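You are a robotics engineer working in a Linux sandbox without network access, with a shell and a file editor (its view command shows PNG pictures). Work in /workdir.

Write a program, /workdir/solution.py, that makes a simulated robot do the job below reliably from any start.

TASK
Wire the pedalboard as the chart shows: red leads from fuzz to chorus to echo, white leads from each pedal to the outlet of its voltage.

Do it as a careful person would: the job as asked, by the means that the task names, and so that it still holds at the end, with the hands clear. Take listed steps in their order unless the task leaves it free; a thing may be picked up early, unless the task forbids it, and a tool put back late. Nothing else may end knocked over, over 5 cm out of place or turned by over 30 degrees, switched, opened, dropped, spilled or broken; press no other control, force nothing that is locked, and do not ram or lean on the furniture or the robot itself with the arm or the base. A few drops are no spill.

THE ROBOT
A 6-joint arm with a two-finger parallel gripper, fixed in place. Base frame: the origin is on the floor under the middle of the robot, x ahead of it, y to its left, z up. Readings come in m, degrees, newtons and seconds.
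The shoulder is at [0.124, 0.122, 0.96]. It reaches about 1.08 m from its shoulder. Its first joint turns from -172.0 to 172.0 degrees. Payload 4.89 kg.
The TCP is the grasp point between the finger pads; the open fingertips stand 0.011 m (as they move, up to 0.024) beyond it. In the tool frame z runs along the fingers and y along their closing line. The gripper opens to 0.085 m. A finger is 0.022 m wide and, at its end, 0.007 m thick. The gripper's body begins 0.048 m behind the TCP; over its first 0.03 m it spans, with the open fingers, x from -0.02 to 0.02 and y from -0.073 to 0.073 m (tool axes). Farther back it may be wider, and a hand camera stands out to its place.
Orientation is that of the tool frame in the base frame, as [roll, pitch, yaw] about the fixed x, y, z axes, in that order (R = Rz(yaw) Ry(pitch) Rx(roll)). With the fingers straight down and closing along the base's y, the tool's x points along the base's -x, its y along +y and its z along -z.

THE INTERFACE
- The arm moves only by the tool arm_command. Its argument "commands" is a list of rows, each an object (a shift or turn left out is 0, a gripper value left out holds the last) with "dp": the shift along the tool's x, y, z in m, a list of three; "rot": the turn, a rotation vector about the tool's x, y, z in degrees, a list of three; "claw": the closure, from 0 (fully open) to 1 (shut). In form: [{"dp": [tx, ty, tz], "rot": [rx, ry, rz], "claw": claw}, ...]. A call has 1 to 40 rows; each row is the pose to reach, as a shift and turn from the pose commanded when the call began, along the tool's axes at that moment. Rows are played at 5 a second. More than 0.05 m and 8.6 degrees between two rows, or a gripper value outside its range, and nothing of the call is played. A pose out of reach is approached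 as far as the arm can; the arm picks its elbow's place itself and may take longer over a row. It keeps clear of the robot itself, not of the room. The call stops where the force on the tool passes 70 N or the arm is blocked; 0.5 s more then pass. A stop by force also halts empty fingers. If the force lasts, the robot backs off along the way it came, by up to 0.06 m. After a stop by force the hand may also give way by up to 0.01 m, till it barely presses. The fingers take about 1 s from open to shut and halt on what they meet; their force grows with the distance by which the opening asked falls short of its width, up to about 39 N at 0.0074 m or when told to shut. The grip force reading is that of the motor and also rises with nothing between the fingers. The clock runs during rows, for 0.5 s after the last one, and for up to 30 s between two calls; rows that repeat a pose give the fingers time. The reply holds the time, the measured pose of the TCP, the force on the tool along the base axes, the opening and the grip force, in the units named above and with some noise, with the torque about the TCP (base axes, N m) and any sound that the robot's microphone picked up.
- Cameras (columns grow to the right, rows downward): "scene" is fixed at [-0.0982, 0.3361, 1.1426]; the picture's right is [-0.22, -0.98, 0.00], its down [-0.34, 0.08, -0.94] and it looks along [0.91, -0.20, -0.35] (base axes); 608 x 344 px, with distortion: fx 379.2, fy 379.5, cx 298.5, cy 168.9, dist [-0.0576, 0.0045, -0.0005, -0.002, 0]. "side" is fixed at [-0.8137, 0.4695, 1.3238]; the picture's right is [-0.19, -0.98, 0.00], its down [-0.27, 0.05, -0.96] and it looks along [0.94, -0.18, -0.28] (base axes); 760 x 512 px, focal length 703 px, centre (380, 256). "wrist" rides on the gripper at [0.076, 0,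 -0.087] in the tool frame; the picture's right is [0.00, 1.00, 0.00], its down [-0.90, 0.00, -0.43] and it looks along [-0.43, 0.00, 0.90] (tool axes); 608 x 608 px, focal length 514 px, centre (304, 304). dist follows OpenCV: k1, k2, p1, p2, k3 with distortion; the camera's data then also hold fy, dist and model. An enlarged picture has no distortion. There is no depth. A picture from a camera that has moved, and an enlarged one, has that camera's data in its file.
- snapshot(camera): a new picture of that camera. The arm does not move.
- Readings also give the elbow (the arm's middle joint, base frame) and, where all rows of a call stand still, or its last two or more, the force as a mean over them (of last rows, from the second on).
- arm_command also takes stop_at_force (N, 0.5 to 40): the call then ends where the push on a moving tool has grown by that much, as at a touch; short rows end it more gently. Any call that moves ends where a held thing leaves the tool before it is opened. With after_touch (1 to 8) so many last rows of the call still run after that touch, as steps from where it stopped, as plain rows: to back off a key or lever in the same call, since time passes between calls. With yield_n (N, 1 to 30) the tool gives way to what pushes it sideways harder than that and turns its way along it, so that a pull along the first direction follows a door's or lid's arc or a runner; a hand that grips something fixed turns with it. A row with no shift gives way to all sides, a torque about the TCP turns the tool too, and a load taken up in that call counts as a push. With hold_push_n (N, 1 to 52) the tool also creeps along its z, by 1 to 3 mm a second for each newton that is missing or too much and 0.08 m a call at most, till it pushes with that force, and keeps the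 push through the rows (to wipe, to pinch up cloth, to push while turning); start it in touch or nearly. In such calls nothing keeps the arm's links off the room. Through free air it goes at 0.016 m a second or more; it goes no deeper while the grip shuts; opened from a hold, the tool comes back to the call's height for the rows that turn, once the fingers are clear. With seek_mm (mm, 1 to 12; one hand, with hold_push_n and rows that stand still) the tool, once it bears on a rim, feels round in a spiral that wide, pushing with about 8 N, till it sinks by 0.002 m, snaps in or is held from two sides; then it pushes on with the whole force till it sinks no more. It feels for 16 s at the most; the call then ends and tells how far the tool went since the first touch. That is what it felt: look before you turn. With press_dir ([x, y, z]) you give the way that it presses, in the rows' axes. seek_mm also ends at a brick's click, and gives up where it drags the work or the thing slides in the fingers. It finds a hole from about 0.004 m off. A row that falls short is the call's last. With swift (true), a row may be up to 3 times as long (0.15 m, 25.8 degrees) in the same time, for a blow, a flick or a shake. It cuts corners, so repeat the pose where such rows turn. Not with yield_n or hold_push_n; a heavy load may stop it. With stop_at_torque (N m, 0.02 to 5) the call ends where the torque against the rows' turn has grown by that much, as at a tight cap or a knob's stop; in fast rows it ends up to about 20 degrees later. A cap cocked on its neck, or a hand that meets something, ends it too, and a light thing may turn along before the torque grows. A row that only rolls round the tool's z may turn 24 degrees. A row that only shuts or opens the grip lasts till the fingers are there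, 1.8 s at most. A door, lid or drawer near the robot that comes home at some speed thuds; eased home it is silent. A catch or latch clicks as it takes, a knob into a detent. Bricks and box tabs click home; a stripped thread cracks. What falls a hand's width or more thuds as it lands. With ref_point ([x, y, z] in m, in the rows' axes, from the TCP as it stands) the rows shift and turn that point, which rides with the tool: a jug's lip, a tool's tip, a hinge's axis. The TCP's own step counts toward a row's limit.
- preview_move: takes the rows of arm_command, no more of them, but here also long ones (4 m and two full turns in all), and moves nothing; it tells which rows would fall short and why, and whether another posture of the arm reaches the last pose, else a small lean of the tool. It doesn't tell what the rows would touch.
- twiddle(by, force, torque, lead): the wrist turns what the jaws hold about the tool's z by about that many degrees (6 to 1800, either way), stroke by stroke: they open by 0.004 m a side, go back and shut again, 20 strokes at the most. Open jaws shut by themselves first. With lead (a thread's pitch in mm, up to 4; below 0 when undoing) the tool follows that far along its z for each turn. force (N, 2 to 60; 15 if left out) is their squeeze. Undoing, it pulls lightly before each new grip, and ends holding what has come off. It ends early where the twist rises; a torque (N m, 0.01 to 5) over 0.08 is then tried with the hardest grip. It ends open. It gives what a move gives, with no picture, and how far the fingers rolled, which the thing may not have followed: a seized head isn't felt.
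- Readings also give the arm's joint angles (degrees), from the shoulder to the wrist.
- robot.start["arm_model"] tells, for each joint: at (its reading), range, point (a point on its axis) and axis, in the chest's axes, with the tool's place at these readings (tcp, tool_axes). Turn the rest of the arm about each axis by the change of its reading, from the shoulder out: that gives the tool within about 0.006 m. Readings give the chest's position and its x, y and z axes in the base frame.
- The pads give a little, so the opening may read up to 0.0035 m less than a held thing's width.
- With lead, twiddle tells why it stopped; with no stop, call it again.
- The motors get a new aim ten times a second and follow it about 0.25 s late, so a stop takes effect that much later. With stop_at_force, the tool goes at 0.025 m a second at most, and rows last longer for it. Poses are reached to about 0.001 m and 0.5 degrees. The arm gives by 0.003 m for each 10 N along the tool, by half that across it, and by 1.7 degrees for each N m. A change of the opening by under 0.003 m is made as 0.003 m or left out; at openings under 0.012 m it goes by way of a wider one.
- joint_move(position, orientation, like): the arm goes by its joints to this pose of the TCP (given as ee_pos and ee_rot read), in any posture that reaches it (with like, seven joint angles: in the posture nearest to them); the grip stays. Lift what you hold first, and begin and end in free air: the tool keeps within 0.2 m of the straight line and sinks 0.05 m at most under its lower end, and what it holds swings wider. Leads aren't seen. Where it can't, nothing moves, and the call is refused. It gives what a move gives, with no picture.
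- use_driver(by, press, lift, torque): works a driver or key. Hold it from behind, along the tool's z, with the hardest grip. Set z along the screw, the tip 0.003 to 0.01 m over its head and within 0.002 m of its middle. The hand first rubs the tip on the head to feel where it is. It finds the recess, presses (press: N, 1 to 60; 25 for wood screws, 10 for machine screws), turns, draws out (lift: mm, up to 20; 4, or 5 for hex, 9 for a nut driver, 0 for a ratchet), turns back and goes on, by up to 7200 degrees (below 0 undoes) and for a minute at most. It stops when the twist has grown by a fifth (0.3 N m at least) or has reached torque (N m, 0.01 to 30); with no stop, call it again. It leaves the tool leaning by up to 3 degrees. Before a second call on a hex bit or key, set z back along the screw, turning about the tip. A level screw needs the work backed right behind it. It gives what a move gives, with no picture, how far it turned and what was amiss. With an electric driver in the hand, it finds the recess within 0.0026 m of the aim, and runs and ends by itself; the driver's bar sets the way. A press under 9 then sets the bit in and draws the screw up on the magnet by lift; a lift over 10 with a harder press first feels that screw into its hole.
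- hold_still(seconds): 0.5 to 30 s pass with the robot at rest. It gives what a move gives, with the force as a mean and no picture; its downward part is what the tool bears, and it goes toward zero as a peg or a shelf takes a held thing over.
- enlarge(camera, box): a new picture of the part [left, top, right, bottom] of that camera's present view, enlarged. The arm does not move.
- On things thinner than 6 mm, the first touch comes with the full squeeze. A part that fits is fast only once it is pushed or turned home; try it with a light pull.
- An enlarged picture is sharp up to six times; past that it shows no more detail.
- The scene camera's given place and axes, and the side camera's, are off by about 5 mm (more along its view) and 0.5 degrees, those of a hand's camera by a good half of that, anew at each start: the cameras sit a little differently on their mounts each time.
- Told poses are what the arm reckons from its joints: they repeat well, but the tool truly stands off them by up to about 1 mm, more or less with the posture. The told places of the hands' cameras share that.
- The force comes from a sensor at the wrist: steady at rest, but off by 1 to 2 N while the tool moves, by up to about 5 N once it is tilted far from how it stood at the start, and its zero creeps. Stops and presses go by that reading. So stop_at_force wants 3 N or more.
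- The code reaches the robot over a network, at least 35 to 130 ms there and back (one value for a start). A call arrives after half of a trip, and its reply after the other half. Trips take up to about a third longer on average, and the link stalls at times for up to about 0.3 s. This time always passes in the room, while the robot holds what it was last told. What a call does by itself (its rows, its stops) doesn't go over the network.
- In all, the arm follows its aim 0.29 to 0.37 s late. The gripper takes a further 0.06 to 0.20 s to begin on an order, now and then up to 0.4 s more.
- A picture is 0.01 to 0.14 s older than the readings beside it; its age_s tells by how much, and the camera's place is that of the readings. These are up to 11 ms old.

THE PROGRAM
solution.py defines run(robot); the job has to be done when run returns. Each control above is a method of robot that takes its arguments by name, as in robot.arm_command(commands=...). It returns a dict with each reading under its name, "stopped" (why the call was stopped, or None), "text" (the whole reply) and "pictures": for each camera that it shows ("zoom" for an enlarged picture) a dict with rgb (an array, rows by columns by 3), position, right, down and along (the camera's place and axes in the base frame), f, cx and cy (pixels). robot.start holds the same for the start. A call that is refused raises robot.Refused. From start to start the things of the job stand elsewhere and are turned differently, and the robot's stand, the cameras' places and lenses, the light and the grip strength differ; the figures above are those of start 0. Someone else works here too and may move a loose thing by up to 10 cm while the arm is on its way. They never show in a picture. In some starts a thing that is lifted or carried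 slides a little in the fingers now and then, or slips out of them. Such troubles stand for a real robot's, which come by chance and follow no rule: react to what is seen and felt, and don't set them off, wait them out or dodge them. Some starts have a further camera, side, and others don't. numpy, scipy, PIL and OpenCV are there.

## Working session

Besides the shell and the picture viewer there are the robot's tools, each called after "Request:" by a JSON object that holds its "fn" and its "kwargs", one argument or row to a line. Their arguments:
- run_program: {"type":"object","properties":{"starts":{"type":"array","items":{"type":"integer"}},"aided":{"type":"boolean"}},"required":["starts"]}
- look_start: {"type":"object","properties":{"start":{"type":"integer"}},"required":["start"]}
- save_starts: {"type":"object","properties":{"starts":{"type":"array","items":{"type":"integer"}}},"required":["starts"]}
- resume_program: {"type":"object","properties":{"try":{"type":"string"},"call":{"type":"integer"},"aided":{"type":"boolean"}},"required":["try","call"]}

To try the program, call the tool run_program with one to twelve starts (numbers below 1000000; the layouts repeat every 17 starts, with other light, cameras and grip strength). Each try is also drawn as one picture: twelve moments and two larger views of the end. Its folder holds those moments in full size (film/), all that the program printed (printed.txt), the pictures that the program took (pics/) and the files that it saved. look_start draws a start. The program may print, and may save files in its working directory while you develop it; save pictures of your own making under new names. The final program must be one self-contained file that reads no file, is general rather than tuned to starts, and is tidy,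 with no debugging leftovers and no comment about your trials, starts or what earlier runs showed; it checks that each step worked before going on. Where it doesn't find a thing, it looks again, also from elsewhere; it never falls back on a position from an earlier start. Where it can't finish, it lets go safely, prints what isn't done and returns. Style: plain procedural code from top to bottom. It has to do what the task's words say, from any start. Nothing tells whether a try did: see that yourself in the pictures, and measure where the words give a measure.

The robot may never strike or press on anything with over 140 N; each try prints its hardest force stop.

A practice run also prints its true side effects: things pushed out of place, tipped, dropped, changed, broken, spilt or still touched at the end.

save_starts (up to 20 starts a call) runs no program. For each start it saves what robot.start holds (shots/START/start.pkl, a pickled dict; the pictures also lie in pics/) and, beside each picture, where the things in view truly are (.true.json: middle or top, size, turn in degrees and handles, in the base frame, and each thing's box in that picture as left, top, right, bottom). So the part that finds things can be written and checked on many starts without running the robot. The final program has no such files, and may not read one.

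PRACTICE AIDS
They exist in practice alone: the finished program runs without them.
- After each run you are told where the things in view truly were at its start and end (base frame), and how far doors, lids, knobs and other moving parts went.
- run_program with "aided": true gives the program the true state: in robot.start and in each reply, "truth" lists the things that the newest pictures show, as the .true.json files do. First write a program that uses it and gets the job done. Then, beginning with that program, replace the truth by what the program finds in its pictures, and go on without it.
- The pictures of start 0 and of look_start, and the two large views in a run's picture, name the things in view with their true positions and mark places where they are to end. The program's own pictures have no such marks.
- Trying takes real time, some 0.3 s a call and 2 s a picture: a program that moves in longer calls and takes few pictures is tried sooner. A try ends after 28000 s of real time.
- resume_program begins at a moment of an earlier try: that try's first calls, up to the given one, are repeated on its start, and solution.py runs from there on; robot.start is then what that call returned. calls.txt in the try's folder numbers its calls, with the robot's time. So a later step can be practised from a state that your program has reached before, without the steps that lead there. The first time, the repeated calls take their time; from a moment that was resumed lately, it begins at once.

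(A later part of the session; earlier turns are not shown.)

View /workdir/tmp/a.png

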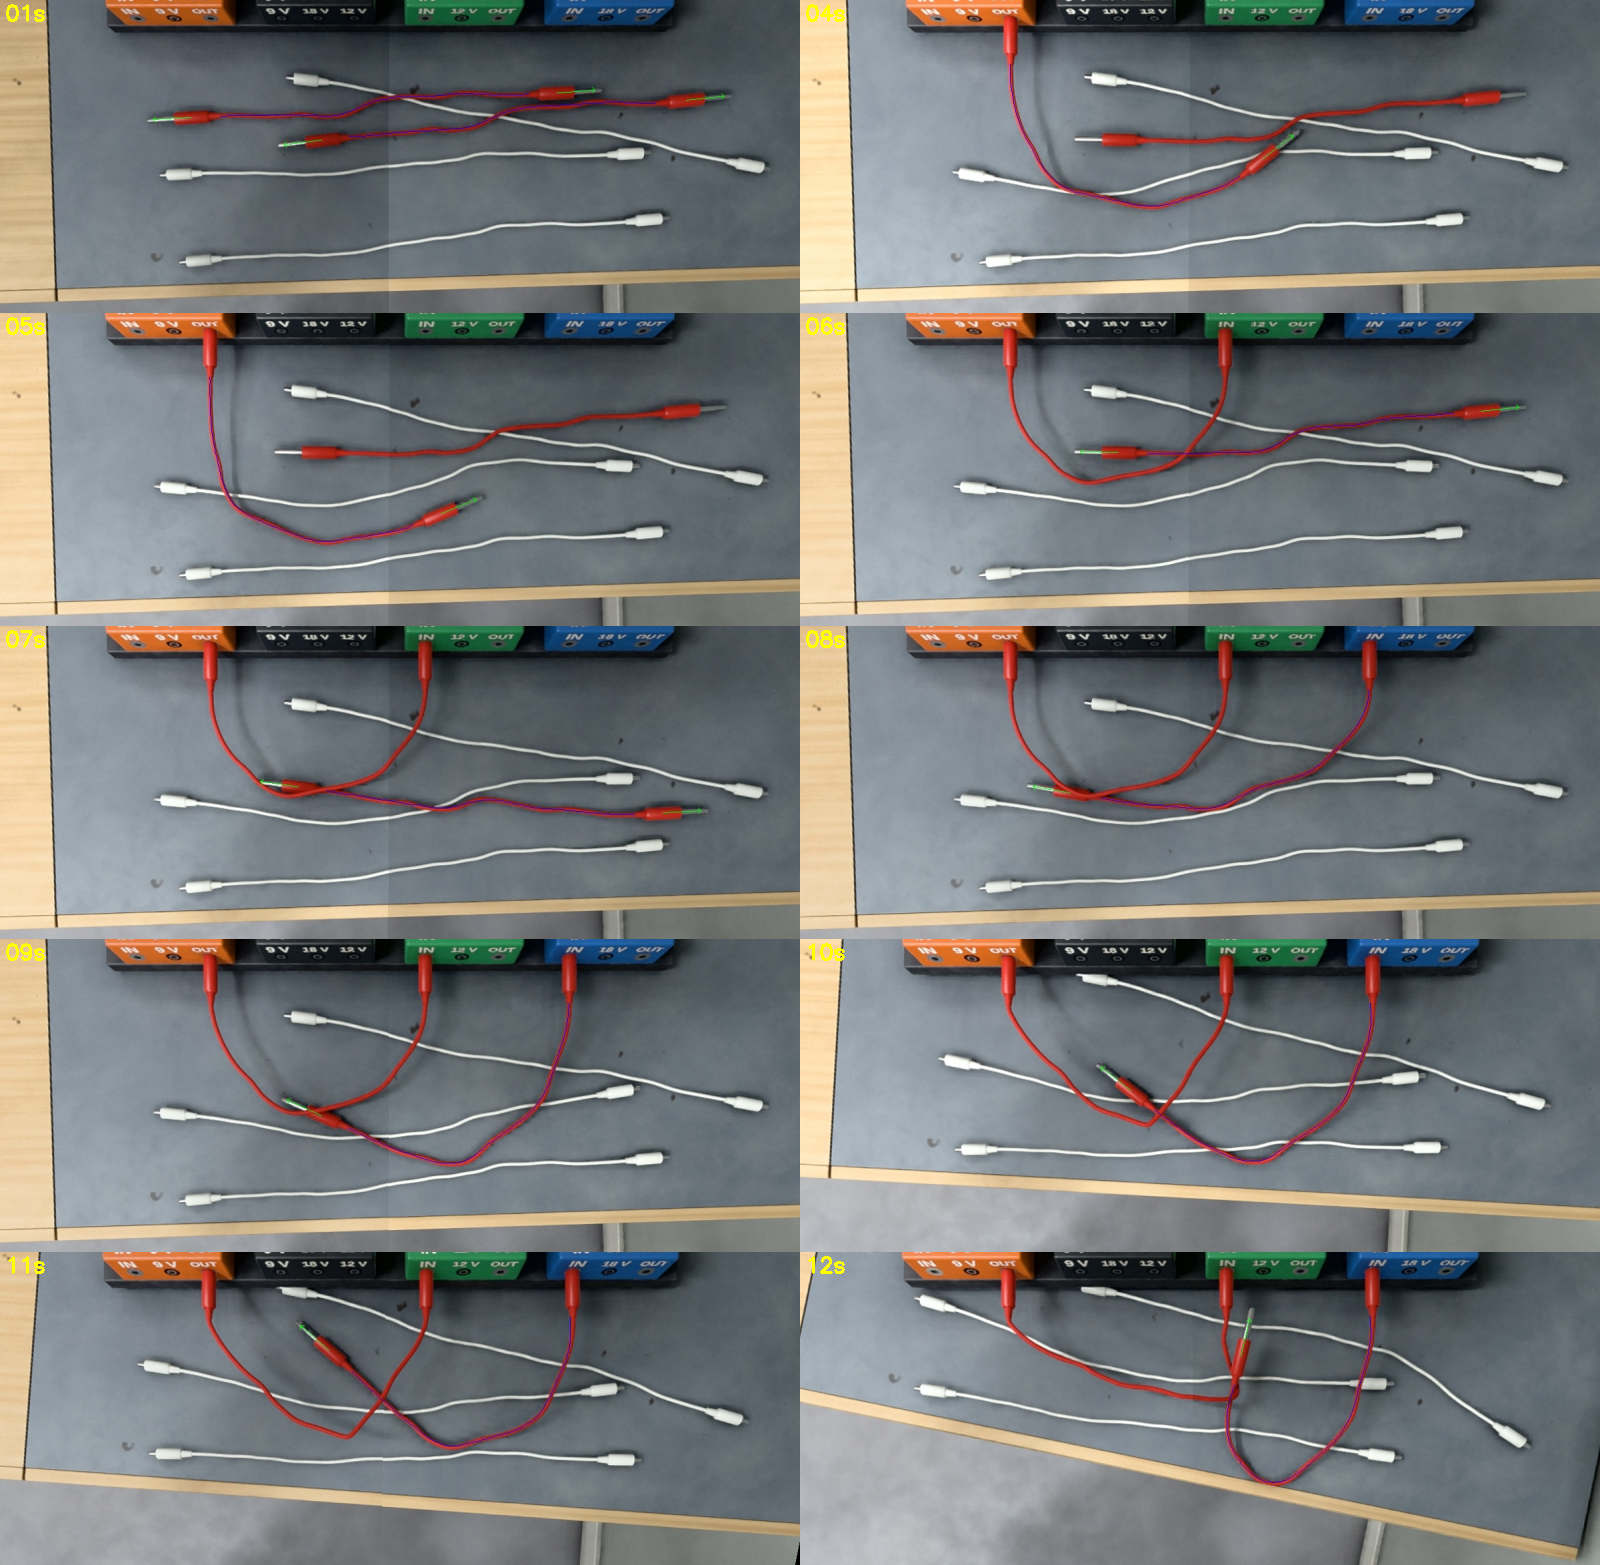

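```bash
cd /workdir && wc -l src/* && cat src/p1_core.py src/p2_arm.py
```

```text
  132 src/p1_core.py
  136 src/p2_arm.py
  194 src/p3_board.py
  211 src/p4_leads.py
  138 src/p5_look.py
  304 src/p6_hand.py
   97 src/p7_run.py
 1212 total
"""Wire a pedalboard: two red patch leads from pedal to pedal, three white leads to the power supply."""
import itertools
from types import SimpleNamespace as Record

import cv2
import numpy as np
from scipy import ndimage
from scipy.optimize import least_squares
from scipy.spatial.transform import Rotation

UP = np.array([0.0, 0.0, 1.0])
BENCH_HEIGHT = 0.74
CAMERA_IN_TOOL = np.array([0.076, 0.0, -0.087])
FINGER_TIP, FINGER_HALF, FINGER_THICKNESS = 0.024, 0.011, 0.007
STIFFNESS = 3300.0
CARRY_HEIGHT, ARCH_HEIGHT = 0.058, 0.18
SWING, LEAN = 7.5, 28
HOME_GAP = 0.0025
BARE = 4
DROOP = 0.12

# The pedalboard, in its own frame: x along the row of boxes from fuzz to echo, y into the
# boxes from the mouths of the jacks, z up from the bench. The bench ends at a wall beyond the echo,
# which is at least so far along x, and at least that margin beyond the leads as they are laid out.
BOXES = {"fuzz": -0.213, "supply": -0.071, "chorus": 0.071, "echo": 0.213}
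JACK_PITCH = 0.036
JACK_HEIGHT = 0.041
BOX_TOP = 0.066
WALL_LEAST, WALL_MARGIN = 0.40, 0.11
JACKS = [(box, k) for box in BOXES for k in (-1, 0, 1)]

# The leads. Places on a plug count from the middle of its body toward its tip; back is where the
# cable leaves it, and length is that of the cable between the two plugs. A plug enters its jack
# lightly till it is catch short of home, and bears on the jack's end from the force firm on.
LEADS = {
    "red": Record(count=2, radius=0.0065, half=0.018, back=0.029, pin=0.029, cable=0.0023, length=0.333,
                  catch=0.012, firm=12.0),
    "white": Record(count=3, radius=0.0057, half=0.013, back=0.024, pin=0.0085, cable=0.0018, length=0.431,
                    catch=0.0045, firm=9.0),
}


# ---------------------------------------------------------------- geometry and pictures

def heading(yaw):
    return np.array([np.cos(np.radians(yaw)), np.sin(np.radians(yaw)), 0.0])


def wrap(angle):
    return (angle + 180.0) % 360.0 - 180.0


def tool_axes(angles):
    """Tool frame for (yaw, pitch, roll): the camera looks toward yaw, pitch leans the fingers that way."""
    yaw, pitch, roll = angles
    return Rotation.from_euler("ZXY", [yaw, roll, -pitch], degrees=True).as_matrix() * [-1, 1, -1]


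def board_axes(board):
    return np.column_stack([heading(board.yaw - 90), heading(board.yaw), UP])


def from_board(board, points):
    return np.asarray(points, float) @ board_axes(board).T + board.origin


def to_board(board, points):
    return (np.asarray(points, float) - board.origin) @ board_axes(board)


def jack_place(jack):
    return np.array([BOXES[jack[0]] + jack[1] * JACK_PITCH, 0.0, JACK_HEIGHT])


def make_view(picture, mount=np.zeros(6)):
    """A picture with its camera; mount is the camera's shift and turn from its told place."""
    axes = np.column_stack([picture["right"], picture["down"], picture["along"]])
    return Record(picture=picture, rgb=np.ascontiguousarray(picture["rgb"]),
                  position=np.asarray(picture["position"]) + axes @ mount[:3],
                  axes=axes @ Rotation.from_rotvec(mount[3:]).as_matrix(),
                  f=picture["f"], centre=np.array([picture["cx"], picture["cy"]]) - 0.5,
                  k1=picture["dist"][0] if "dist" in picture else 0.0)


def project(view, points):
    local = (np.asarray(points, float) - view.position) @ view.axes
    flat = np.clip(local[..., :2] / np.maximum(local[..., 2:], 1e-6), -1.5, 1.5)
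    return view.centre + view.f * flat * (1 + view.k1 * (flat ** 2).sum(-1, keepdims=True))


def sample(image, pixels):
    """The image at these pixel places, 0 outside it."""
    pixels = np.asarray(pixels, np.float32)
    rows = pixels.reshape(-1, pixels.shape[-2], 2)
    values = np.concatenate([cv2.remap(image, rows[i:i + 30000], None, cv2.INTER_LINEAR)
                             for i in range(0, len(rows), 30000)])
    return values.reshape(pixels.shape[:-1] + image.shape[2:])


def plane(origin, first, second, columns, rows):
    return origin + np.asarray(columns)[None, :, None] * first + np.asarray(rows)[:, None, None] * second


def pedal_colours(rgb):
    hue, sat, val = cv2.split(cv2.cvtColor(rgb, cv2.COLOR_RGB2HSV))
    masks = [(hue >= 5) & (hue <= 18) & (sat > 150), (hue >= 55) & (hue <= 88) & (sat > 80),
             (hue >= 98) & (hue <= 118) & (sat > 155)]
    return (np.dstack(masks) & (val > 45)[..., None]).astype(np.float32)


def find_board_roughly(views):
    """The board whose orange, green and blue tops best fit all the views, or None."""
    cell = 0.005
    xs, ys = np.arange(-0.2, 1.4, cell), np.arange(-1.2, 1.2, cell)
    grid = plane(UP * (BENCH_HEIGHT + BOX_TOP - 0.01), np.eye(3)[0], np.eye(3)[1], xs, ys)
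    colour = np.zeros(grid.shape, np.float32)
    for view in views:
        pixels = project(view, grid)
        tops = cv2.GaussianBlur(sample(pedal_colours(view.rgb), pixels), (0, 0), 5)
        colour += tops - 0.6 * cv2.GaussianBlur(tops, (0, 0), 12)
    best = Record(score=0.0)
    for yaw in np.arange(-120.0, 120.0, 1.5):
        fits = []
        for k, box in enumerate(("fuzz", "chorus", "echo")):
            shift = (heading(yaw - 90) * BOXES[box] + heading(yaw) * 0.06)[:2] / cell
            fits.append(cv2.warpAffine(np.ascontiguousarray(colour[..., k]), np.c_[np.eye(2), -shift],
                                       (len(xs), len(ys))))
        score = np.cbrt(np.prod(np.maximum(fits, 0), axis=0))
        row, column = np.unravel_index(score.argmax(), score.shape)
        if score[row, column] > best.score:
            best = Record(score=score[row, column], yaw=yaw, origin=np.array([xs[column], ys[row], BENCH_HEIGHT]))
    return best if best.score > 0.2 else None


# ---------------------------------------------------------------- the arm

class Trouble(Exception):
    """A step did not work out; the caller may look again and retry."""


def arm_pose(model, joints):
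    """Place and axes of the tool at these joint angles, how the joints move it, and where they are."""
    turn, shift, axes, points = np.eye(3), np.zeros(3), [], []
    for angle, zero, point, axis in zip(joints, model["at"], model["point"], model["axis"]):
        axes.append(turn @ axis)
        points.append(turn @ point + shift)
        turn = turn @ cv2.Rodrigues(np.radians(angle - zero) * np.array(axis, float))[0]
        shift = points[-1] - turn @ point
    place = turn @ model["tcp"] + shift
    rates = np.vstack([np.cross(axes, place - np.array(points)).T, np.array(axes).T])
    return place + model["chest"], turn @ np.array(model["tool_axes"]).T, rates, np.array(points) + model["chest"]


def off_wall(job, place, axes, joint_places):
    """Whether wrist, hand and camera stay short of the wall at the bench's end."""
    parts = np.vstack([joint_places[4:], place - 0.25 * axes[:, 2], place + axes @ CAMERA_IN_TOOL])
    return job.board is None or np.all(to_board(job.board, parts)[:, 0] + [0.08, 0.06, 0.07, 0.07, 0.03] < job.wall)


def reachable(job, place, angles):
    """Whether the arm takes this pose in its usual posture, well within its joints' ranges and off the wall."""
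    model = job.model
    bearing = np.degrees(np.arctan2(place[1], place[0]))
    joints = np.array([bearing - 15, 15, 0, 100, 115, 90, bearing - 15 - angles[0]], float)
    axes = tool_axes(angles)
    for _ in range(25):
        now, now_axes, rates, joint_places = arm_pose(model, joints)
        miss = np.r_[place - now, cv2.Rodrigues(axes @ now_axes.T)[0].ravel()]
        if np.linalg.norm(miss) < 1e-3:
            low, high = np.array(model["range"], float).T
            spare = np.array([4, 4, -1, 4, 4, 4, 3])
            return bool(np.all((joints > low + spare) & (joints < high - spare)) and joints[3] > 16
                        and 25 < joints[5] < 155 and off_wall(job, place, axes, joint_places))
        step = np.degrees(rates.T @ np.linalg.solve(rates @ rates.T + 1e-4 * np.eye(6), miss))
        joints += step * min(1.0, 25 / np.abs(step).max())
    return False


def note(job, reply):
    job.reply = reply
    job.snap |= any(line.startswith("heard") and "snap" in line for line in reply.get("text", "").splitlines())
    job.place = np.array(reply["ee_pos"], float)
    job.axes = Rotation.from_euler("xyz", reply["ee_rot"], degrees=True).as_matrix()
    yaw, roll, pitch = Rotation.from_matrix(job.axes * [-1, 1, -1]).as_euler("ZXY", degrees=True)
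    wrist = reply["joint angles"][0] - reply["joint angles"][6]
    job.angles = np.array([wrist + wrap(yaw - wrist), -pitch, roll])
    return reply


def move(job, *poses, step=0.04, opening=None, settle=0, **options):
    """Go through the poses (place, angles) in straight lines. Returns why it stopped early, or None."""
    path, last = [], (job.place, job.angles)
    for place, angles in poses:
        place, angles = np.array(place, float), np.array(angles, float)
        count = int(max(np.linalg.norm(place - last[0]) / step, np.abs(angles - last[1]).sum() / 7.5)) + 1
        path += [(last[0] + (place - last[0]) * k / count, last[1] + (angles - last[1]) * k / count)
                 for k in range(1, count + 1)]
        last = (place, angles)
    path += [last] * settle
    origin, axes = job.place, job.axes
    for first in range(0, len(path), 36):
        part = path[first:first + 36]
        rows = [{"dp": (axes.T @ (place - origin)).tolist(),
                 "rot": Rotation.from_matrix(axes.T @ tool_axes(angles)).as_rotvec(degrees=True).tolist()}
                for place, angles in part]
        if opening is not None:
            rows = [dict(row, claw=1 - opening / 0.085) for row in rows]
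        stopped = note(job, job.robot.arm_command(commands=rows, **options))["stopped"]
        if stopped:
            return stopped
        origin, axes = part[-1][0], tool_axes(part[-1][1])
    return None


def travel(job, pose, opening=None, height=0.15):
    """Take the empty hand to a pose, over everything on the bench."""
    place, angles = pose
    level = BENCH_HEIGHT + height
    ways = [(job.place + UP * (level - job.place[2]), job.angles)] if job.place[2] < level - 0.005 else []
    if ways and move(job, *ways):
        raise Trouble("the hand met something on its way up")
    ways = [(place + UP * (level - place[2]), angles)] if place[2] < level - 0.005 else []
    if move(job, *ways, pose, opening=opening, settle=3):
        raise Trouble("the hand met something on its way")


def look(job, box=None):
    if box is None:
        return make_view(job.robot.snapshot(camera="wrist")["pictures"]["wrist"], job.mount)
    return make_view(job.robot.enlarge(camera="wrist", box=list(box))["pictures"]["zoom"], job.mount)


def camera_pose(target, distance, yaw, pitch, raised=0.0):
    """Tool pose from which the hand camera sees target, so many degrees above the middle of its picture."""
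    axes = tool_axes((yaw, pitch, 0))
    slant = np.radians(25.5 - raised)
    sight = axes @ [-np.sin(slant), 0, np.cos(slant)]
    return target - distance * sight - axes @ CAMERA_IN_TOOL, np.array([yaw, pitch, 0.0])


def swung(pose, axis, angle, pivot=None):
    """The pose after turning the hand about an axis through the pivot, or else through its camera."""
    place, angles = pose
    pivot = place + tool_axes(angles) @ CAMERA_IN_TOOL if pivot is None else pivot
    turn = Rotation.from_rotvec(axis * angle, degrees=True).as_matrix()
    yaw, roll, pitch = Rotation.from_matrix(turn @ tool_axes(angles) * [-1, 1, -1]).as_euler("ZXY", degrees=True)
    return pivot + turn @ (place - pivot), np.array([angles[0] + wrap(yaw - angles[0]), -pitch, roll])


def overhead_pose(job, board, front):
    """A pose high over the bench that shows the strip so far before the board, with room to swing."""
    target = from_board(board, [0, -front, 0])
    for _ in range(12):
        for pitch in (-10, -3, 4, 11):
            pose = camera_pose(target, 0.6, board.yaw, pitch, 8)
            if all(reachable(job, *swung(pose, heading(board.yaw), angle)) for angle in (-SWING, SWING)):
                return pose
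        target = target * [0.94, 0.94, 1]
    raise Trouble("no view of the bench is within reach")


def new_job(robot):
    start = robot.start
    job = Record(robot=robot, model=dict(start["arm_model"], chest=np.array(start["chest position"], float)),
                 mount=np.zeros(6), board=None, wall=WALL_LEAST, tops=None, wires=[], seated={}, snapped=set(), allowed={},
                 ghosts=[], spoilt=[], held=None, snap=False, stalls=0, snags=0, misses=0)
    note(job, start)
    return job
```

```bash
cd /workdir && cat src/p6_hand.py
```

```text
# ---------------------------------------------------------------- grips

def solids(job):
    """Points along the edges of what the hand must keep off: frame, boxes, knobs, chart and seated plugs."""
    points = []
    for half, front, back, height in ((0.292, 0, 0.15, 0.022), (0.27, 0, 0.13, BOX_TOP), (0.255, 0.03, 0.11, 0.084),
                                      *[(0.33, 0.15 + 0.2 * height, 0.25, height) for height in np.arange(0.03, 0.34, 0.05)]):
        points += [(x, front, height) for x in np.arange(-half, half, 0.005)]
        points += [(x, y, height) for x in (-half, half) for y in np.arange(front, back, 0.005)]
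    for jack, colour in job.seated.items():
        points += [jack_place(jack) + [x, -y, 0.004] for x in (-0.005, 0.005)
                   for y in np.arange(0, LEADS[colour].half + LEADS[colour].back + 0.01, 0.005)]
    return from_board(job.board, points)


def hand_fits(job, place, angles, opening, headroom=0.12):
    """Whether the hand keeps clear at this pose, and the arm reaches both it and the air above it."""
    x, y, z = ((job.solids - place) @ tool_axes(angles)).T
    up = FINGER_TIP - z
    wide = opening / 2 + np.interp(up, [0, 0.02, 0.037, 0.05, 0.09], [0.01, 0.017, 0.019, 0.035, 0.059])
    deep = np.interp(up, [0.037, 0.045, 0.09, 0.1], [0.014, 0.023, 0.023, 0.045])
    fingers = (up > -0.004) & (np.abs(y) < wide) & (np.abs(x) < deep)
    camera = (up > 0.082) & (np.abs(y) < 0.05) & (x > 0) & (x < 0.11)
    return not np.any(fingers | camera) and reachable(job, place, angles) and reachable(job, place + headroom * UP, angles)


def tip_depth(angles, opening=0.0):
    """How far the lowest corner of the fingers lies under the TCP."""
    return np.abs(tool_axes(angles)[2]) @ [FINGER_HALF, opening / 2 + FINGER_THICKNESS, FINGER_TIP]


def grip_pose(job, spot, angles, opening=0.0):
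    """The pose in which the fingers stand on the bench with their middle line through this spot."""
    along = tool_axes(angles)[:, 2]
    level = job.board.origin[2] + tip_depth(angles, opening)
    return spot + along * (level - spot[2]) / along[2], np.array(angles, float)


def covered(top, spot, yaw, radius, opening):
    """How many square millimetres of leads lie where the open fingers come down on both sides of this spot."""
    side = np.arange(radius + 0.0008 + 2 * top.cell, opening / 2 + FINGER_THICKNESS + 0.002, 0.0005)
    grid = plane(spot, heading(yaw), heading(yaw + 90), np.arange(-0.0125, 0.0126, 0.0005), np.r_[-side, side])
    return sample(top.clutter, project(top, grid)).sum() / 4


def spoilt(job, place):
    return any(np.linalg.norm((place - other)[:2]) < 0.012 for other in job.spoilt)


def plug_grip(job, top, end):
    """A grip on the plug's body with which it can be set into its jack, or None. Without a map it ignores cables."""
    lead, bench = LEADS[end.colour], job.board.origin[2]
    if not end.found or spoilt(job, end.place):
        return None
    jack = seated_plug(job.board, end.colour, end.jack)
    axis = -tool_axes((end.yaw, -end.tilt, 0))[:, 0]
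    for pitch in (3, 11, 19, 27):
        at_jack, angles = grip_pose(job, np.r_[jack.place[:2], bench + lead.radius], (jack.yaw, pitch, 0))
        if not reachable(job, at_jack + (JACK_HEIGHT + 0.01) * UP + 0.01 * heading(jack.yaw), angles):
            continue
        for play, along in itertools.product((0.011, 0.006), np.arange(lead.half - 0.016, 0.003 - lead.half, -0.003)):
            spot, opening = end.place + along * axis, 2 * lead.radius + play
            rise = max(spot[2] - bench - FINGER_HALF * abs(np.sin(np.radians(pitch - end.tilt))) - 0.006, 0.0008)
            pose = grip_pose(job, spot - rise * UP, (end.yaw, pitch - end.tilt, 0))
            if (top is None or covered(top, spot, end.yaw, lead.radius, opening) < BARE) and hand_fits(job, *pose, opening):
                return Record(pose=pose, opening=opening, width=2 * lead.radius, spot=spot, bare=True, rise=rise)
    return None


def spare_grip(job, top, end):
    """Any grip that will move this end: on the plug, with the fingertips over cables beside it, or on its cable."""
    lead, path, ahead = LEADS[end.colour], end.path, heading(end.yaw)
    spots = [(cost + 300 * abs(along), end.place + along * ahead, ahead, lead.radius, cover)
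             for along in (0, 0.006, -0.006) for cost, cover in ((0, BARE), (8, 60), (16, 150), (60, np.inf)) if end.found]
    spots += [(cost + index, path[index], path[index - 3] - path[index + 3], lead.cable, cover)
              for index in range(4, len(path) - 3) for cost, cover in ((25, BARE), (95, np.inf))]
    leans = itertools.product((0, 12, 24), (0, 10, -10, 18, -18, 25, -25), (0.014, 0.007))
    choices = sorted(itertools.product(spots, leans), key=lambda pair: pair[0][0] + np.abs(pair[1]) @ [0.4, 0.6, -900])
    for (_, spot, ahead, radius, cover), (pitch, roll, play) in choices:
        opening = max(2 * radius + play, 0.013)
        rise = 0.0036 if cover > BARE and radius > lead.cable else 0.0008
        bearing = np.degrees(np.arctan2(spot[1], spot[0]))
        yaw = bearing + wrap(2 * (np.degrees(np.arctan2(ahead[1], ahead[0])) - bearing)) / 2
        if (opening / 2 + FINGER_THICKNESS) * np.sin(np.radians(abs(roll))) + rise > radius + 0.0014:
            continue
        if spot[2] > job.board.origin[2] + 0.008 or spoilt(job, spot):
            continue
        pose = grip_pose(job, spot, (yaw, pitch, roll), opening)
        if covered(top, spot, yaw, radius, opening) < cover and hand_fits(job, *pose, opening):
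            return Record(pose=pose, opening=opening, width=2 * radius, spot=spot, bare=cover == BARE, rise=rise)
    return None


def take(job, grip):
    """Feel for the bench with the open fingers and close them. Returns how much higher it was than expected."""
    place, angles = grip.pose
    travel(job, (place + 0.075 * UP, angles), opening=grip.opening)
    job.spoilt.append(grip.spot)
    if move(job, (place + 0.008 * UP, angles), settle=1, stop_at_force=6):
        raise Trouble("the fingers met something over the bench")
    touched = move(job, (place - 0.005 * UP, angles), step=0.002, stop_at_force=4)
    felt = job.place[2] - place[2]
    if not touched or (grip.bare and felt > 0.0024):
        raise Trouble("the fingers did not come down on the bare bench")
    move(job, (place + max(felt, grip.rise + min(felt, 0.0024 * grip.bare)) * UP, angles))
    note(job, job.robot.arm_command(commands=[{"claw": 1.0}] * 3))
    job.held = grip.width
    check_hold(job)
    job.spoilt.pop()
    return felt


def check_hold(job):
    if not job.held - 0.0025 < job.reply["grip_width"] < job.held + 0.0012 or job.reply["grip_width"] < 0.001:
        raise Trouble("the fingers do not hold what they should")


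def release(job):
    """Open the fingers a little and draw them up."""
    note(job, job.robot.arm_command(commands=[{"claw": 1 - (job.reply["grip_width"] + 0.011) / 0.085}] * 2))
    job.held = None
    move(job, (job.place + 0.05 * UP, job.angles), stop_at_force=8)


def lay_down(job):
    """Lower what the fingers hold till they meet the bench, and let go of it."""
    floor = job.board.origin[2] + tip_depth(job.angles, job.held)
    if job.place[2] > floor + 0.002:
        move(job, (np.r_[job.place[:2], floor + 0.001], job.angles), step=0.005, stop_at_force=5)
    release(job)


def arch(job, end, first, last, margin):
    """Poses from first to last that rise over the other cables, off the board and within the lead's own length."""
    board, poses = job.board, []
    span = np.linalg.norm(last[0] - first[0])
    rise = np.clip(0.8 * span, CARRY_HEIGHT, ARCH_HEIGHT) - CARRY_HEIGHT
    for share in np.arange(0, 1, 1 / 6):
        place, angles = (a + share * (b - a) for a, b in zip(first, last))
        bow, y = np.sqrt(np.sin(np.pi * share)), to_board(board, place)[1]
        low = place - max(y + margin, bow * (y + 0.16) * min(span / 0.2, 1), 0) * heading(board.yaw)
        high = low + bow * rise * UP
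        if end.other is not None and end.other.jack and share:
            tether = high - cable_root(end.other)
            high -= tether * [1, 1, 0] * max(1 - 0.8 * LEADS[end.colour].length / np.linalg.norm(tether), 0)
        poses.append((high if reachable(job, high, angles) else low, angles))
    return poses + [last]


def carry(job, end, place, angles, margin):
    """Draw what was just gripped back and up from under other cables, and bring it over place."""
    level = job.board.origin[2] + CARRY_HEIGHT + tip_depth(angles)
    start = job.place
    for back in (0.05, 0.025, 0.0):
        lifted = np.r_[(start - back * heading(end.yaw))[:2], level]
        if all(hand_fits(job, start + share * (lifted - start), job.angles, job.held + 0.008) for share in (0.3, 0.6, 1)):
            break
    first = lifted, job.angles
    ways = [first] + arch(job, end, first, (np.r_[place[:2], level], angles), margin)
    if move(job, *ways, step=0.02, stop_at_force=min(8 + 3 * job.snags, 17)):
        job.snags += 1
        passed = np.argmin([np.linalg.norm(way[0] - job.place) for way in ways])
        if passed:
            move(job, *ways[passed - 1::-1], step=0.02, stop_at_force=8)
        raise Trouble("the lead was held back or lost on the way")
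    check_hold(job)


# ---------------------------------------------------------------- moving a plug into the open

def open_spots(job, top, end, towed):
    """Places and turns for this plug on a free part of the bench, best first. A plug that is towed only goes back."""
    lead, board = LEADS[end.colour], job.board
    others = np.uint8(top.clutter)
    outline = np.vstack([end.place + (lead.half + lead.pin) * heading(end.yaw), cable_root(end)])
    for line, width in ((outline, 2 * lead.radius), (end.path, 2 * lead.cable)):
        cv2.polylines(others, [np.int32(project(top, line))], False, 0, int((width + 0.004) / top.cell))
    room = cv2.distanceTransform(1 - others, cv2.DIST_L2, 3) * top.cell
    xs, ys, turns = np.mgrid[-0.3:0.31:0.015, -0.175:-0.07:0.0125, -75:76:15].reshape(3, -1)
    places = from_board(board, np.c_[xs, ys, np.full(len(xs), lead.radius)])
    aheads = np.array([heading(end.yaw + turn) for turn in turns])
    axis = places[:, None] + np.linspace(-lead.back, lead.half + lead.pin, 7)[:, None] * aheads[:, None]
    clear = (sample(room, project(top, axis)) + [0.008, 0.004, 0, 0, 0, 0.004, 0.008]).min(1)
    costs = (np.linalg.norm(places - end.place, axis=1) + 0.0006 * np.abs(turns) - 10 * np.minimum(clear, 0.025)
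             + 0.003 * np.maximum(np.abs(end.yaw + turns - board.yaw) - 100, 0)
             + 3 * np.maximum(np.hypot(places[:, 0], places[:, 1]) - 0.88, 0))
    forward = (places - end.place) @ heading(end.yaw)
    costs += (5 * np.maximum(forward + 0.04, 0) + 0.003 * np.abs(turns)) if towed else -0.5 * np.minimum(forward, 0)
    for place, reach in [(place, 0.03) for place in job.spoilt] + [(end.place, min(0.02 + 0.015 * job.stalls, 0.08))]:
        costs += 0.3 * (np.linalg.norm((places - place)[:, :2], axis=1) < reach)
    if end.other is not None and end.other.jack:
        costs += 10 * np.maximum(np.linalg.norm(axis[:, 0] - cable_root(end.other), axis=1) - 0.85 * lead.length, 0)
    return [(places[index], turns[index]) for index in np.argsort(costs)[:600]]


def open_pose(job, top, end, grip):
    """Where the hand, with this grip on this end, should lay it down: if may be, where it can then be plugged in."""
    lead, (start, angles) = LEADS[end.colour], grip.pose
    for choosy, (place, turn) in itertools.product((True, False), open_spots(job, top, end, grip.width < lead.radius)):
        shift = Rotation.from_euler("z", turn, degrees=True).apply(start - end.place)
        target = np.r_[(place + shift)[:2], start[2]], angles * [1, 1, 0] + [turn, 0, 0]
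        x, y, _ = to_board(job.board, target[0])
        laid = Record(colour=end.colour, place=place, yaw=end.yaw + turn, tilt=0.0, jack=end.jack, found=True)
        if abs(x) < 0.35 and -0.2 < y < -0.06 and hand_fits(job, *target, 0.024):
            if not choosy or plug_grip(job, None, laid):
                return target
    return None


def shift_lead(job, top, end):
    """Take the lead as best may be and lay this end in the open."""
    grip = spare_grip(job, top, end)
    target = grip and open_pose(job, top, end, grip)
    if not target:
        job.spoilt.append(grip.spot if grip else end.place)
        raise Trouble("the lead can't be moved from where it lies")
    take(job, grip)
    carry(job, end, *target, 0.06)
    lay_down(job)


# ---------------------------------------------------------------- plugging in

def advance(job, way, **options):
    return move(job, (job.place + way * heading(job.board.yaw), job.angles), **options)


def push_home(job, lead, home, rest):
    """Push the held plug along its jack till it snaps in and bears, then ease off. rest is the force in free air."""
    inward = heading(job.board.yaw)
    push = (rest - job.reply["force"]) @ inward
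    way = (home - job.place) @ inward + 0.0035 - push / STIFFNESS
    for _ in range(8):
        stopped = advance(job, way, step=0.001, settle=2, stop_at_force=max(20 - push, 8))
        push, way = (rest - job.reply["force"]) @ inward, 0.001
        if stopped or push > (lead.firm if job.snap else 21):
            break
    advance(job, -0.8 * push / STIFFNESS)


def enter(job, lead, home, angles):
    """Bring the plug's tip into its jack, feeling round if it meets the rim. Returns whether it is in."""
    inward = heading(job.board.yaw)
    move(job, (home - lead.catch * inward, angles), step=0.002, settle=1, stop_at_force=9)
    if (home - job.place) @ inward > lead.pin - 0.002:
        note(job, job.robot.arm_command(commands=[{}] * 10, hold_push_n=10, seek_mm=4,
                                        press_dir=(job.axes.T @ inward).tolist()))
    check_hold(job)
    return job.snap or (home - job.place) @ inward < lead.pin - 0.002


def plug_in(job, top, end, grip):
    """Pick the plug up, bring it level before its jack and push it home."""
    lead, board, inward = LEADS[end.colour], job.board, heading(job.board.yaw)
    middle = end.place + take(job, grip) * UP
    offset = job.axes.T @ (middle - job.place) * [1, 0, 1]
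    for attempt, (rise, tilt) in enumerate(((0.0, 0), (0.004, 5), (-0.003, -3))):
        angles = np.array([board.yaw, grip.pose[1][1] + end.tilt + tilt, 0])
        home = seated_plug(board, end.colour, end.jack).place - tool_axes(angles) @ offset + rise * UP
        before = home - (lead.pin + 0.012) * inward
        if attempt == 0:
            carry(job, end, before - 0.006 * inward, angles, lead.pin + lead.half + 0.02)
        if move(job, (before, angles), step=0.01, settle=2, stop_at_force=8):
            break
        rest, job.snap = np.array(job.reply["force"]), False
        if enter(job, lead, home, angles):
            push_home(job, lead, home, rest)
        if job.snap or (home - job.place) @ inward < 0.45 * lead.pin:
            job.seated[end.jack] = end.colour
            job.snapped = job.snapped - {end.jack} | ({end.jack} if job.snap else set())
            job.allowed[end.jack] = HOME_GAP if job.snap else -np.inf
            return release(job)
        advance(job, (before - job.place) @ inward, step=0.005, stop_at_force=25)
    job.misses += 1
    place, angles = open_pose(job, top, end, grip) or grip.pose
    move(job, (job.place - 0.01 * inward + 0.02 * UP, job.angles), (place + CARRY_HEIGHT * UP, angles),
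         step=0.02, stop_at_force=8)
    raise Trouble("the plug did not go into its jack")


def press_again(job, jack, gap):
    """Grip a plug that isn't surely home and push it in. One that has snapped in before and won't move is home."""
    lead, board, inward = LEADS[job.seated[jack]], job.board, heading(job.board.yaw)
    spot = from_board(board, jack_place(jack) - [0, max(gap, 0) + 0.018, JACK_HEIGHT - lead.radius])
    poses = [grip_pose(job, spot, (board.yaw, pitch, 0)) for pitch in (3, 11, 19, 27)]
    poses = [(place + (JACK_HEIGHT - lead.radius) * UP, angles) for place, angles in poses]
    place, angles = next((pose for pose in poses if reachable(job, pose[0] + 0.03 * inward, pose[1])), poses[-1])
    travel(job, (place + 0.04 * UP, angles), opening=2 * lead.radius + 0.011)
    job.allowed[jack] = max(job.allowed[jack], HOME_GAP) + 0.002 * (jack in job.snapped)
    if move(job, (place, angles), step=0.004, settle=2, stop_at_force=5):
        raise Trouble("the fingers met something beside the plug")
    rest, home, job.snap = np.array(job.reply["force"]), job.place + gap * inward, False
    note(job, job.robot.arm_command(commands=[{"claw": 1.0}] * 3))
    if job.reply["grip_width"] > lead.radius:
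        push_home(job, lead, home, rest)
        if job.snap:
            job.snapped.add(jack)
        if jack in job.snapped:
            job.allowed[jack] = HOME_GAP + max((home - job.place) @ inward + 0.002, 0) * (not job.snap)
    elif jack not in job.snapped:
        del job.seated[jack]
    release(job)
```

```bash
cd /workdir && cat src/p7_run.py src/p5_look.py
```

```text
# ---------------------------------------------------------------- the job

def check_seats(job, top, closely):
    """See that the plugs set so far are in and home, and mend one that isn't. Returns whether all were."""
    for jack, colour in sorted(job.seated.items(), key=lambda item: jack_place(item[0])[0]):
        if closely or seat_gap(top, job.board, colour, jack) > job.allowed[jack] + 0.0015:
            gap = close_gap(job, colour, jack)
            if gap == np.inf:
                del job.seated[jack]
                raise Trouble(f"the plug has left jack {jack}")
            if gap > job.allowed[jack]:
                press_again(job, jack, gap)
                return False
    return True


def effort(job, top, end):
    """How little this plug suits as the next one: far from its jack, wound up, hemmed in or doubtful."""
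    board = job.board
    way = np.linalg.norm(end.place - from_board(board, jack_place(end.jack)))
    outward = -to_board(board, end.path)[:, 1].mean()
    return (way + 6 * outward + 0.001 * end.winding + 0.2 * (plug_grip(job, top, end) is None)
            + 0.3 * spoilt(job, end.place) + 0.1 * (end.margin < 15) + 1.0 * (end.other is None) + 2.0 * (not end.found))


def next_plug(job, top, wire):
    """Set one more plug of this wire into its jack, or else move it to where that can be done."""
    ends = loose_ends(job, top, wire)
    if not ends:
        raise Trouble(f"no loose {wire.colour} lead is to be seen")
    end = min(ends, key=lambda end: effort(job, top, end))
    if end.found:
        job.ghosts.append(end.place)
        view, plug = look_at_plug(job, end)
        if plug is None:
            raise Trouble("the plug is not where it seemed to be")
        job.ghosts.pop()
        end.place, end.yaw = plug.place, end.yaw + wrap(plug.yaw - end.yaw)
        doubtful = end.other is not None and end.other.jack and end.margin < 12 and job.stalls < 4
        if not doubtful and plug_grip(job, view, end):
            measure_tilt(job, end, view)
            grip = plug_grip(job, view, end)
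            if grip:
                return plug_in(job, top, end, grip)
    shift_lead(job, top, end)


def wire_board(job):
    """Go on plug by plug, from a fresh look each time, till every lead is seen to be home."""
    for turn in range(80):
        count = len(job.seated)
        try:
            if job.misses > 1:
                job.misses = 0
                find_board(job, closely=True)
            top = survey(job)
            if turn == 0:
                job.wall = wall_place(top, job.board)
            wire = next((wire for wire in job.wires if not set(wire.jacks) <= set(job.seated)), None)
            if check_seats(job, top, closely=wire is None):
                if wire is None:
                    return True
                next_plug(job, top, wire)
        except Trouble as trouble:
            print(trouble)
            if job.held:
                lay_down(job)
        job.stalls += 1
        if len(job.seated) > count:
            job.stalls = job.snags = job.misses = 0
        if job.stalls % 6 == 0:
            job.spoilt.clear()
        if job.stalls == 10:
            job.ghosts.clear()
        if job.stalls > 20:
            break
    return False


def run(robot):
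    job = new_job(robot)
    try:
        job.wires = plan_wiring(find_board(job, closely=True))
        done = wire_board(job)
        travel(job, overhead_pose(job, job.board, 0.16), opening=0.085)
    except (Trouble, robot.Refused) as trouble:
        print(trouble)
        done = False
        if job.held:
            lay_down(job)
    if done:
        print("The pedalboard is wired.")
    else:
        left = [wire.jacks for wire in job.wires if not set(wire.jacks) <= set(job.seated)]
        print("Not done:", left or "the wiring as a whole has not been confirmed")


# ---------------------------------------------------------------- looking

def zoom(job, left, top, size):
    """An enlarged square of the hand camera's view, given in shares of the picture's width."""
    width = job.robot.start["pictures"]["wrist"]["rgb"].shape[1]
    return look(job, [round(share * width) for share in (left, top, left + size, top + size)])


def survey(job):
    """Map the bench before the board from above, and follow the board if it has moved."""
    for attempt in range(3):
        board, views = job.board, []
        pose = overhead_pose(job, board, 0.16)
        for angle, left in ((SWING, 0.375), (-SWING, 0.0)):
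            travel(job, swung(pose, heading(board.yaw), angle), opening=0.085)
            views.append(zoom(job, left, 0.02, 0.625))
        seen = follow_board(job, views)
        if seen is not None:
            if np.linalg.norm(seen.origin - board.origin) > 0.0012 or abs(seen.yaw - board.yaw) > 0.3:
                job.board = seen
            job.solids = solids(job)
            return bench_map(job.board, views, from_board(job.board, [0, -0.11, 0]), np.array([1.0, 0.44]), 0.0007)
        print("the pedalboard has been moved")
        find_board(job, closely=attempt > 0)
    raise Trouble("the pedalboard does not stay in its place")


def wall_place(top, board):
    """How far along the board the wall is at least, by the leads as they are laid out."""
    plugs = [plug for colour, lead in LEADS.items() for plug in find_plugs(top, board, colour)[:2 * lead.count]]
    return max([WALL_LEAST] + [to_board(board, plug.place)[0] + WALL_MARGIN for plug in plugs if plug.score > 0.78])


def close_look(job, place, yaw, lean=0):
    """Map a hand's breadth round a plug from close above, or leaning about the plug's axis by so many degrees."""
    bearing = np.degrees(np.arctan2(place[1], place[0]))
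    for share, facing, pitch in itertools.product((1, 0.5, 0), (yaw, bearing), (-8, 2, 12, 22, 32)):
        pose = swung(camera_pose(place, 0.26, facing, pitch, 12), heading(yaw), share * lean, place)
        if hand_fits(job, *pose, 0.04, headroom=0.0):
            travel(job, pose, opening=0.04, height=0.12)
            view = zoom(job, 0.27, 0.09, 0.46)
            centre = unproject(view, project(view, place), job.board.origin[2])
            return bench_map(job.board, [view], centre, np.array([0.16, 0.16]), 0.00035)
    raise Trouble("no close view is within reach")


def look_at_plug(job, end, lean=0):
    """A close map of a loose plug, and the plug as it shows there, or None."""
    top = close_look(job, end.place, end.yaw, lean)
    near = [plug for plug in find_plugs(top, job.board, end.colour)
            if np.linalg.norm(plug.place - end.place) < 0.01 and abs(wrap(plug.yaw - end.yaw)) < 25]
    return top, min(near, key=lambda plug: np.linalg.norm(plug.place - end.place), default=None)


def measure_tilt(job, end, top):
    """Add views from both sides to the one from above, and tell from them how the plug tilts and how high it lies."""
    lead, ahead, side = LEADS[end.colour], heading(end.yaw), heading(end.yaw + 90)
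    slants, shifts = [[0, 0.05]], [[0, 0]]
    for view, plug in [(top, end)] + [look_at_plug(job, end, lean) for lean in (LEAN, -LEAN)]:
        if plug is end or (plug and plug.score > 0.7):
            sight = view.position - end.place
            slants.append([1, sight @ side / sight[2]])
            shifts.append([(plug.place - end.place) @ side, np.tan(np.radians(plug.yaw - end.yaw))])
    (aside, turn), (sink, slope) = np.linalg.lstsq(slants, shifts, rcond=None)[0]
    tilt = np.arctan(slope) * (abs(slope) > 0.04)
    resting = lead.radius * (np.cos(tilt) - 1) + lead.half * abs(np.sin(tilt))
    rise = -sink - 0.001 if -sink > resting + 0.0028 else resting
    sight = top.position - end.place
    end.place = end.place + aside * side + rise * (UP + ahead * (sight @ ahead) / sight[2])
    end.yaw, end.tilt = end.yaw + np.degrees(turn), np.degrees(tilt)


def seat_gap(top, board, colour, jack):
    """How far the plug in this jack stands out from home; infinite where no plug shows in it."""
    home, inward = seated_plug(board, colour, jack), heading(board.yaw)
    hidden = 0.6 * np.maximum(*top.masks.values())
    top = Record(**dict(vars(top), masks={colour: np.maximum(top.masks[colour], hidden)}))
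    fits = [fit_plug(top, colour, home.place - out * inward, board.yaw, 0.002)
            for out in np.arange(0, LEADS[colour].pin + 0.003, 0.005)]
    best = max(fits, key=lambda plug: plug.score)
    aside, along, _ = to_board(board, best.place) - to_board(board, home.place)
    return -along if best.score > 0.55 and abs(aside) < 0.005 else np.inf


def close_gap(job, colour, jack):
    """The gap as seen from close above, and from the sides if a cable or a shadow may hide the plug."""
    gap = np.inf
    for lean in (0, LEAN, -LEAN):
        if gap > max(job.allowed[jack], HOME_GAP):
            top = close_look(job, seated_plug(job.board, colour, jack).place, job.board.yaw, lean)
            gap = min(gap, seat_gap(top, job.board, colour, jack))
    return gap


def far_jack(wire, jack):
    return wire.jacks[1 - wire.jacks.index(jack)]


def turning(path):
    """By how many degrees a cable turns left along its path."""
    steps = np.diff(path, axis=0)
    yaws = np.degrees(np.unwrap(np.arctan2(steps[:, 1], steps[:, 0])))
    return yaws[-1] - yaws[0]


def loose_ends(job, top, wire):
    """The ways to go on with this wire: which loose plug might go into which of its jacks.

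    Each has the cable's path from that plug on, and a heading counted in the turns that leave the cable uncurled."""
    board, colour = job.board, wire.colour
    open_wires = [other for other in job.wires if other.colour == colour and not set(other.jacks) <= set(job.seated)]
    dangling = [seated_plug(board, colour, jack) for other in open_wires for jack in other.jacks if jack in job.seated]
    anchor = next((jack for jack in wire.jacks if jack in job.seated), None)
    ghosts = [from_board(board, jack_place(jack) - [0, out, 0])
              for jack in job.seated if job.seated[jack] == colour for out in (0.005, 0.015, 0.025, 0.035)]
    loose, ends = find_plugs(top, board, colour, ghosts + job.ghosts), []
    for lead in pair_plugs(top, board, colour, dangling, loose, len(open_wires)):
        if lead.plugs[0].jack != anchor:
            continue
        for plug, other, path in ((*lead.plugs, lead.path), (*lead.plugs[::-1], lead.path[::-1])):
            found = plug is not None
            if not found:
                ahead = path[0] - path[min(5, len(path) - 1)]
                yaw = np.degrees(np.arctan2(ahead[1], ahead[0]))
                plug = Record(colour=colour, place=path[0] + 0.05 * heading(yaw), yaw=yaw, jack=None)
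            for jack in wire.jacks:
                if jack == anchor or plug.jack:
                    continue
                bend = 180 * np.sign(jack_place(far_jack(wire, jack))[0] - jack_place(jack)[0])
                spare = turning(path) - bend if lead.whole and job.stalls < 3 else 0.0
                natural = spare if anchor else spare / 2
                turn = natural + wrap(board.yaw - plug.yaw - natural)
                ends.append(Record(colour=colour, place=plug.place, yaw=board.yaw - turn, tilt=0.0, jack=jack,
                                   other=other, found=found, path=path, margin=lead.margin,
                                   winding=abs(turn) + abs(turn - spare)))
    return ends
```

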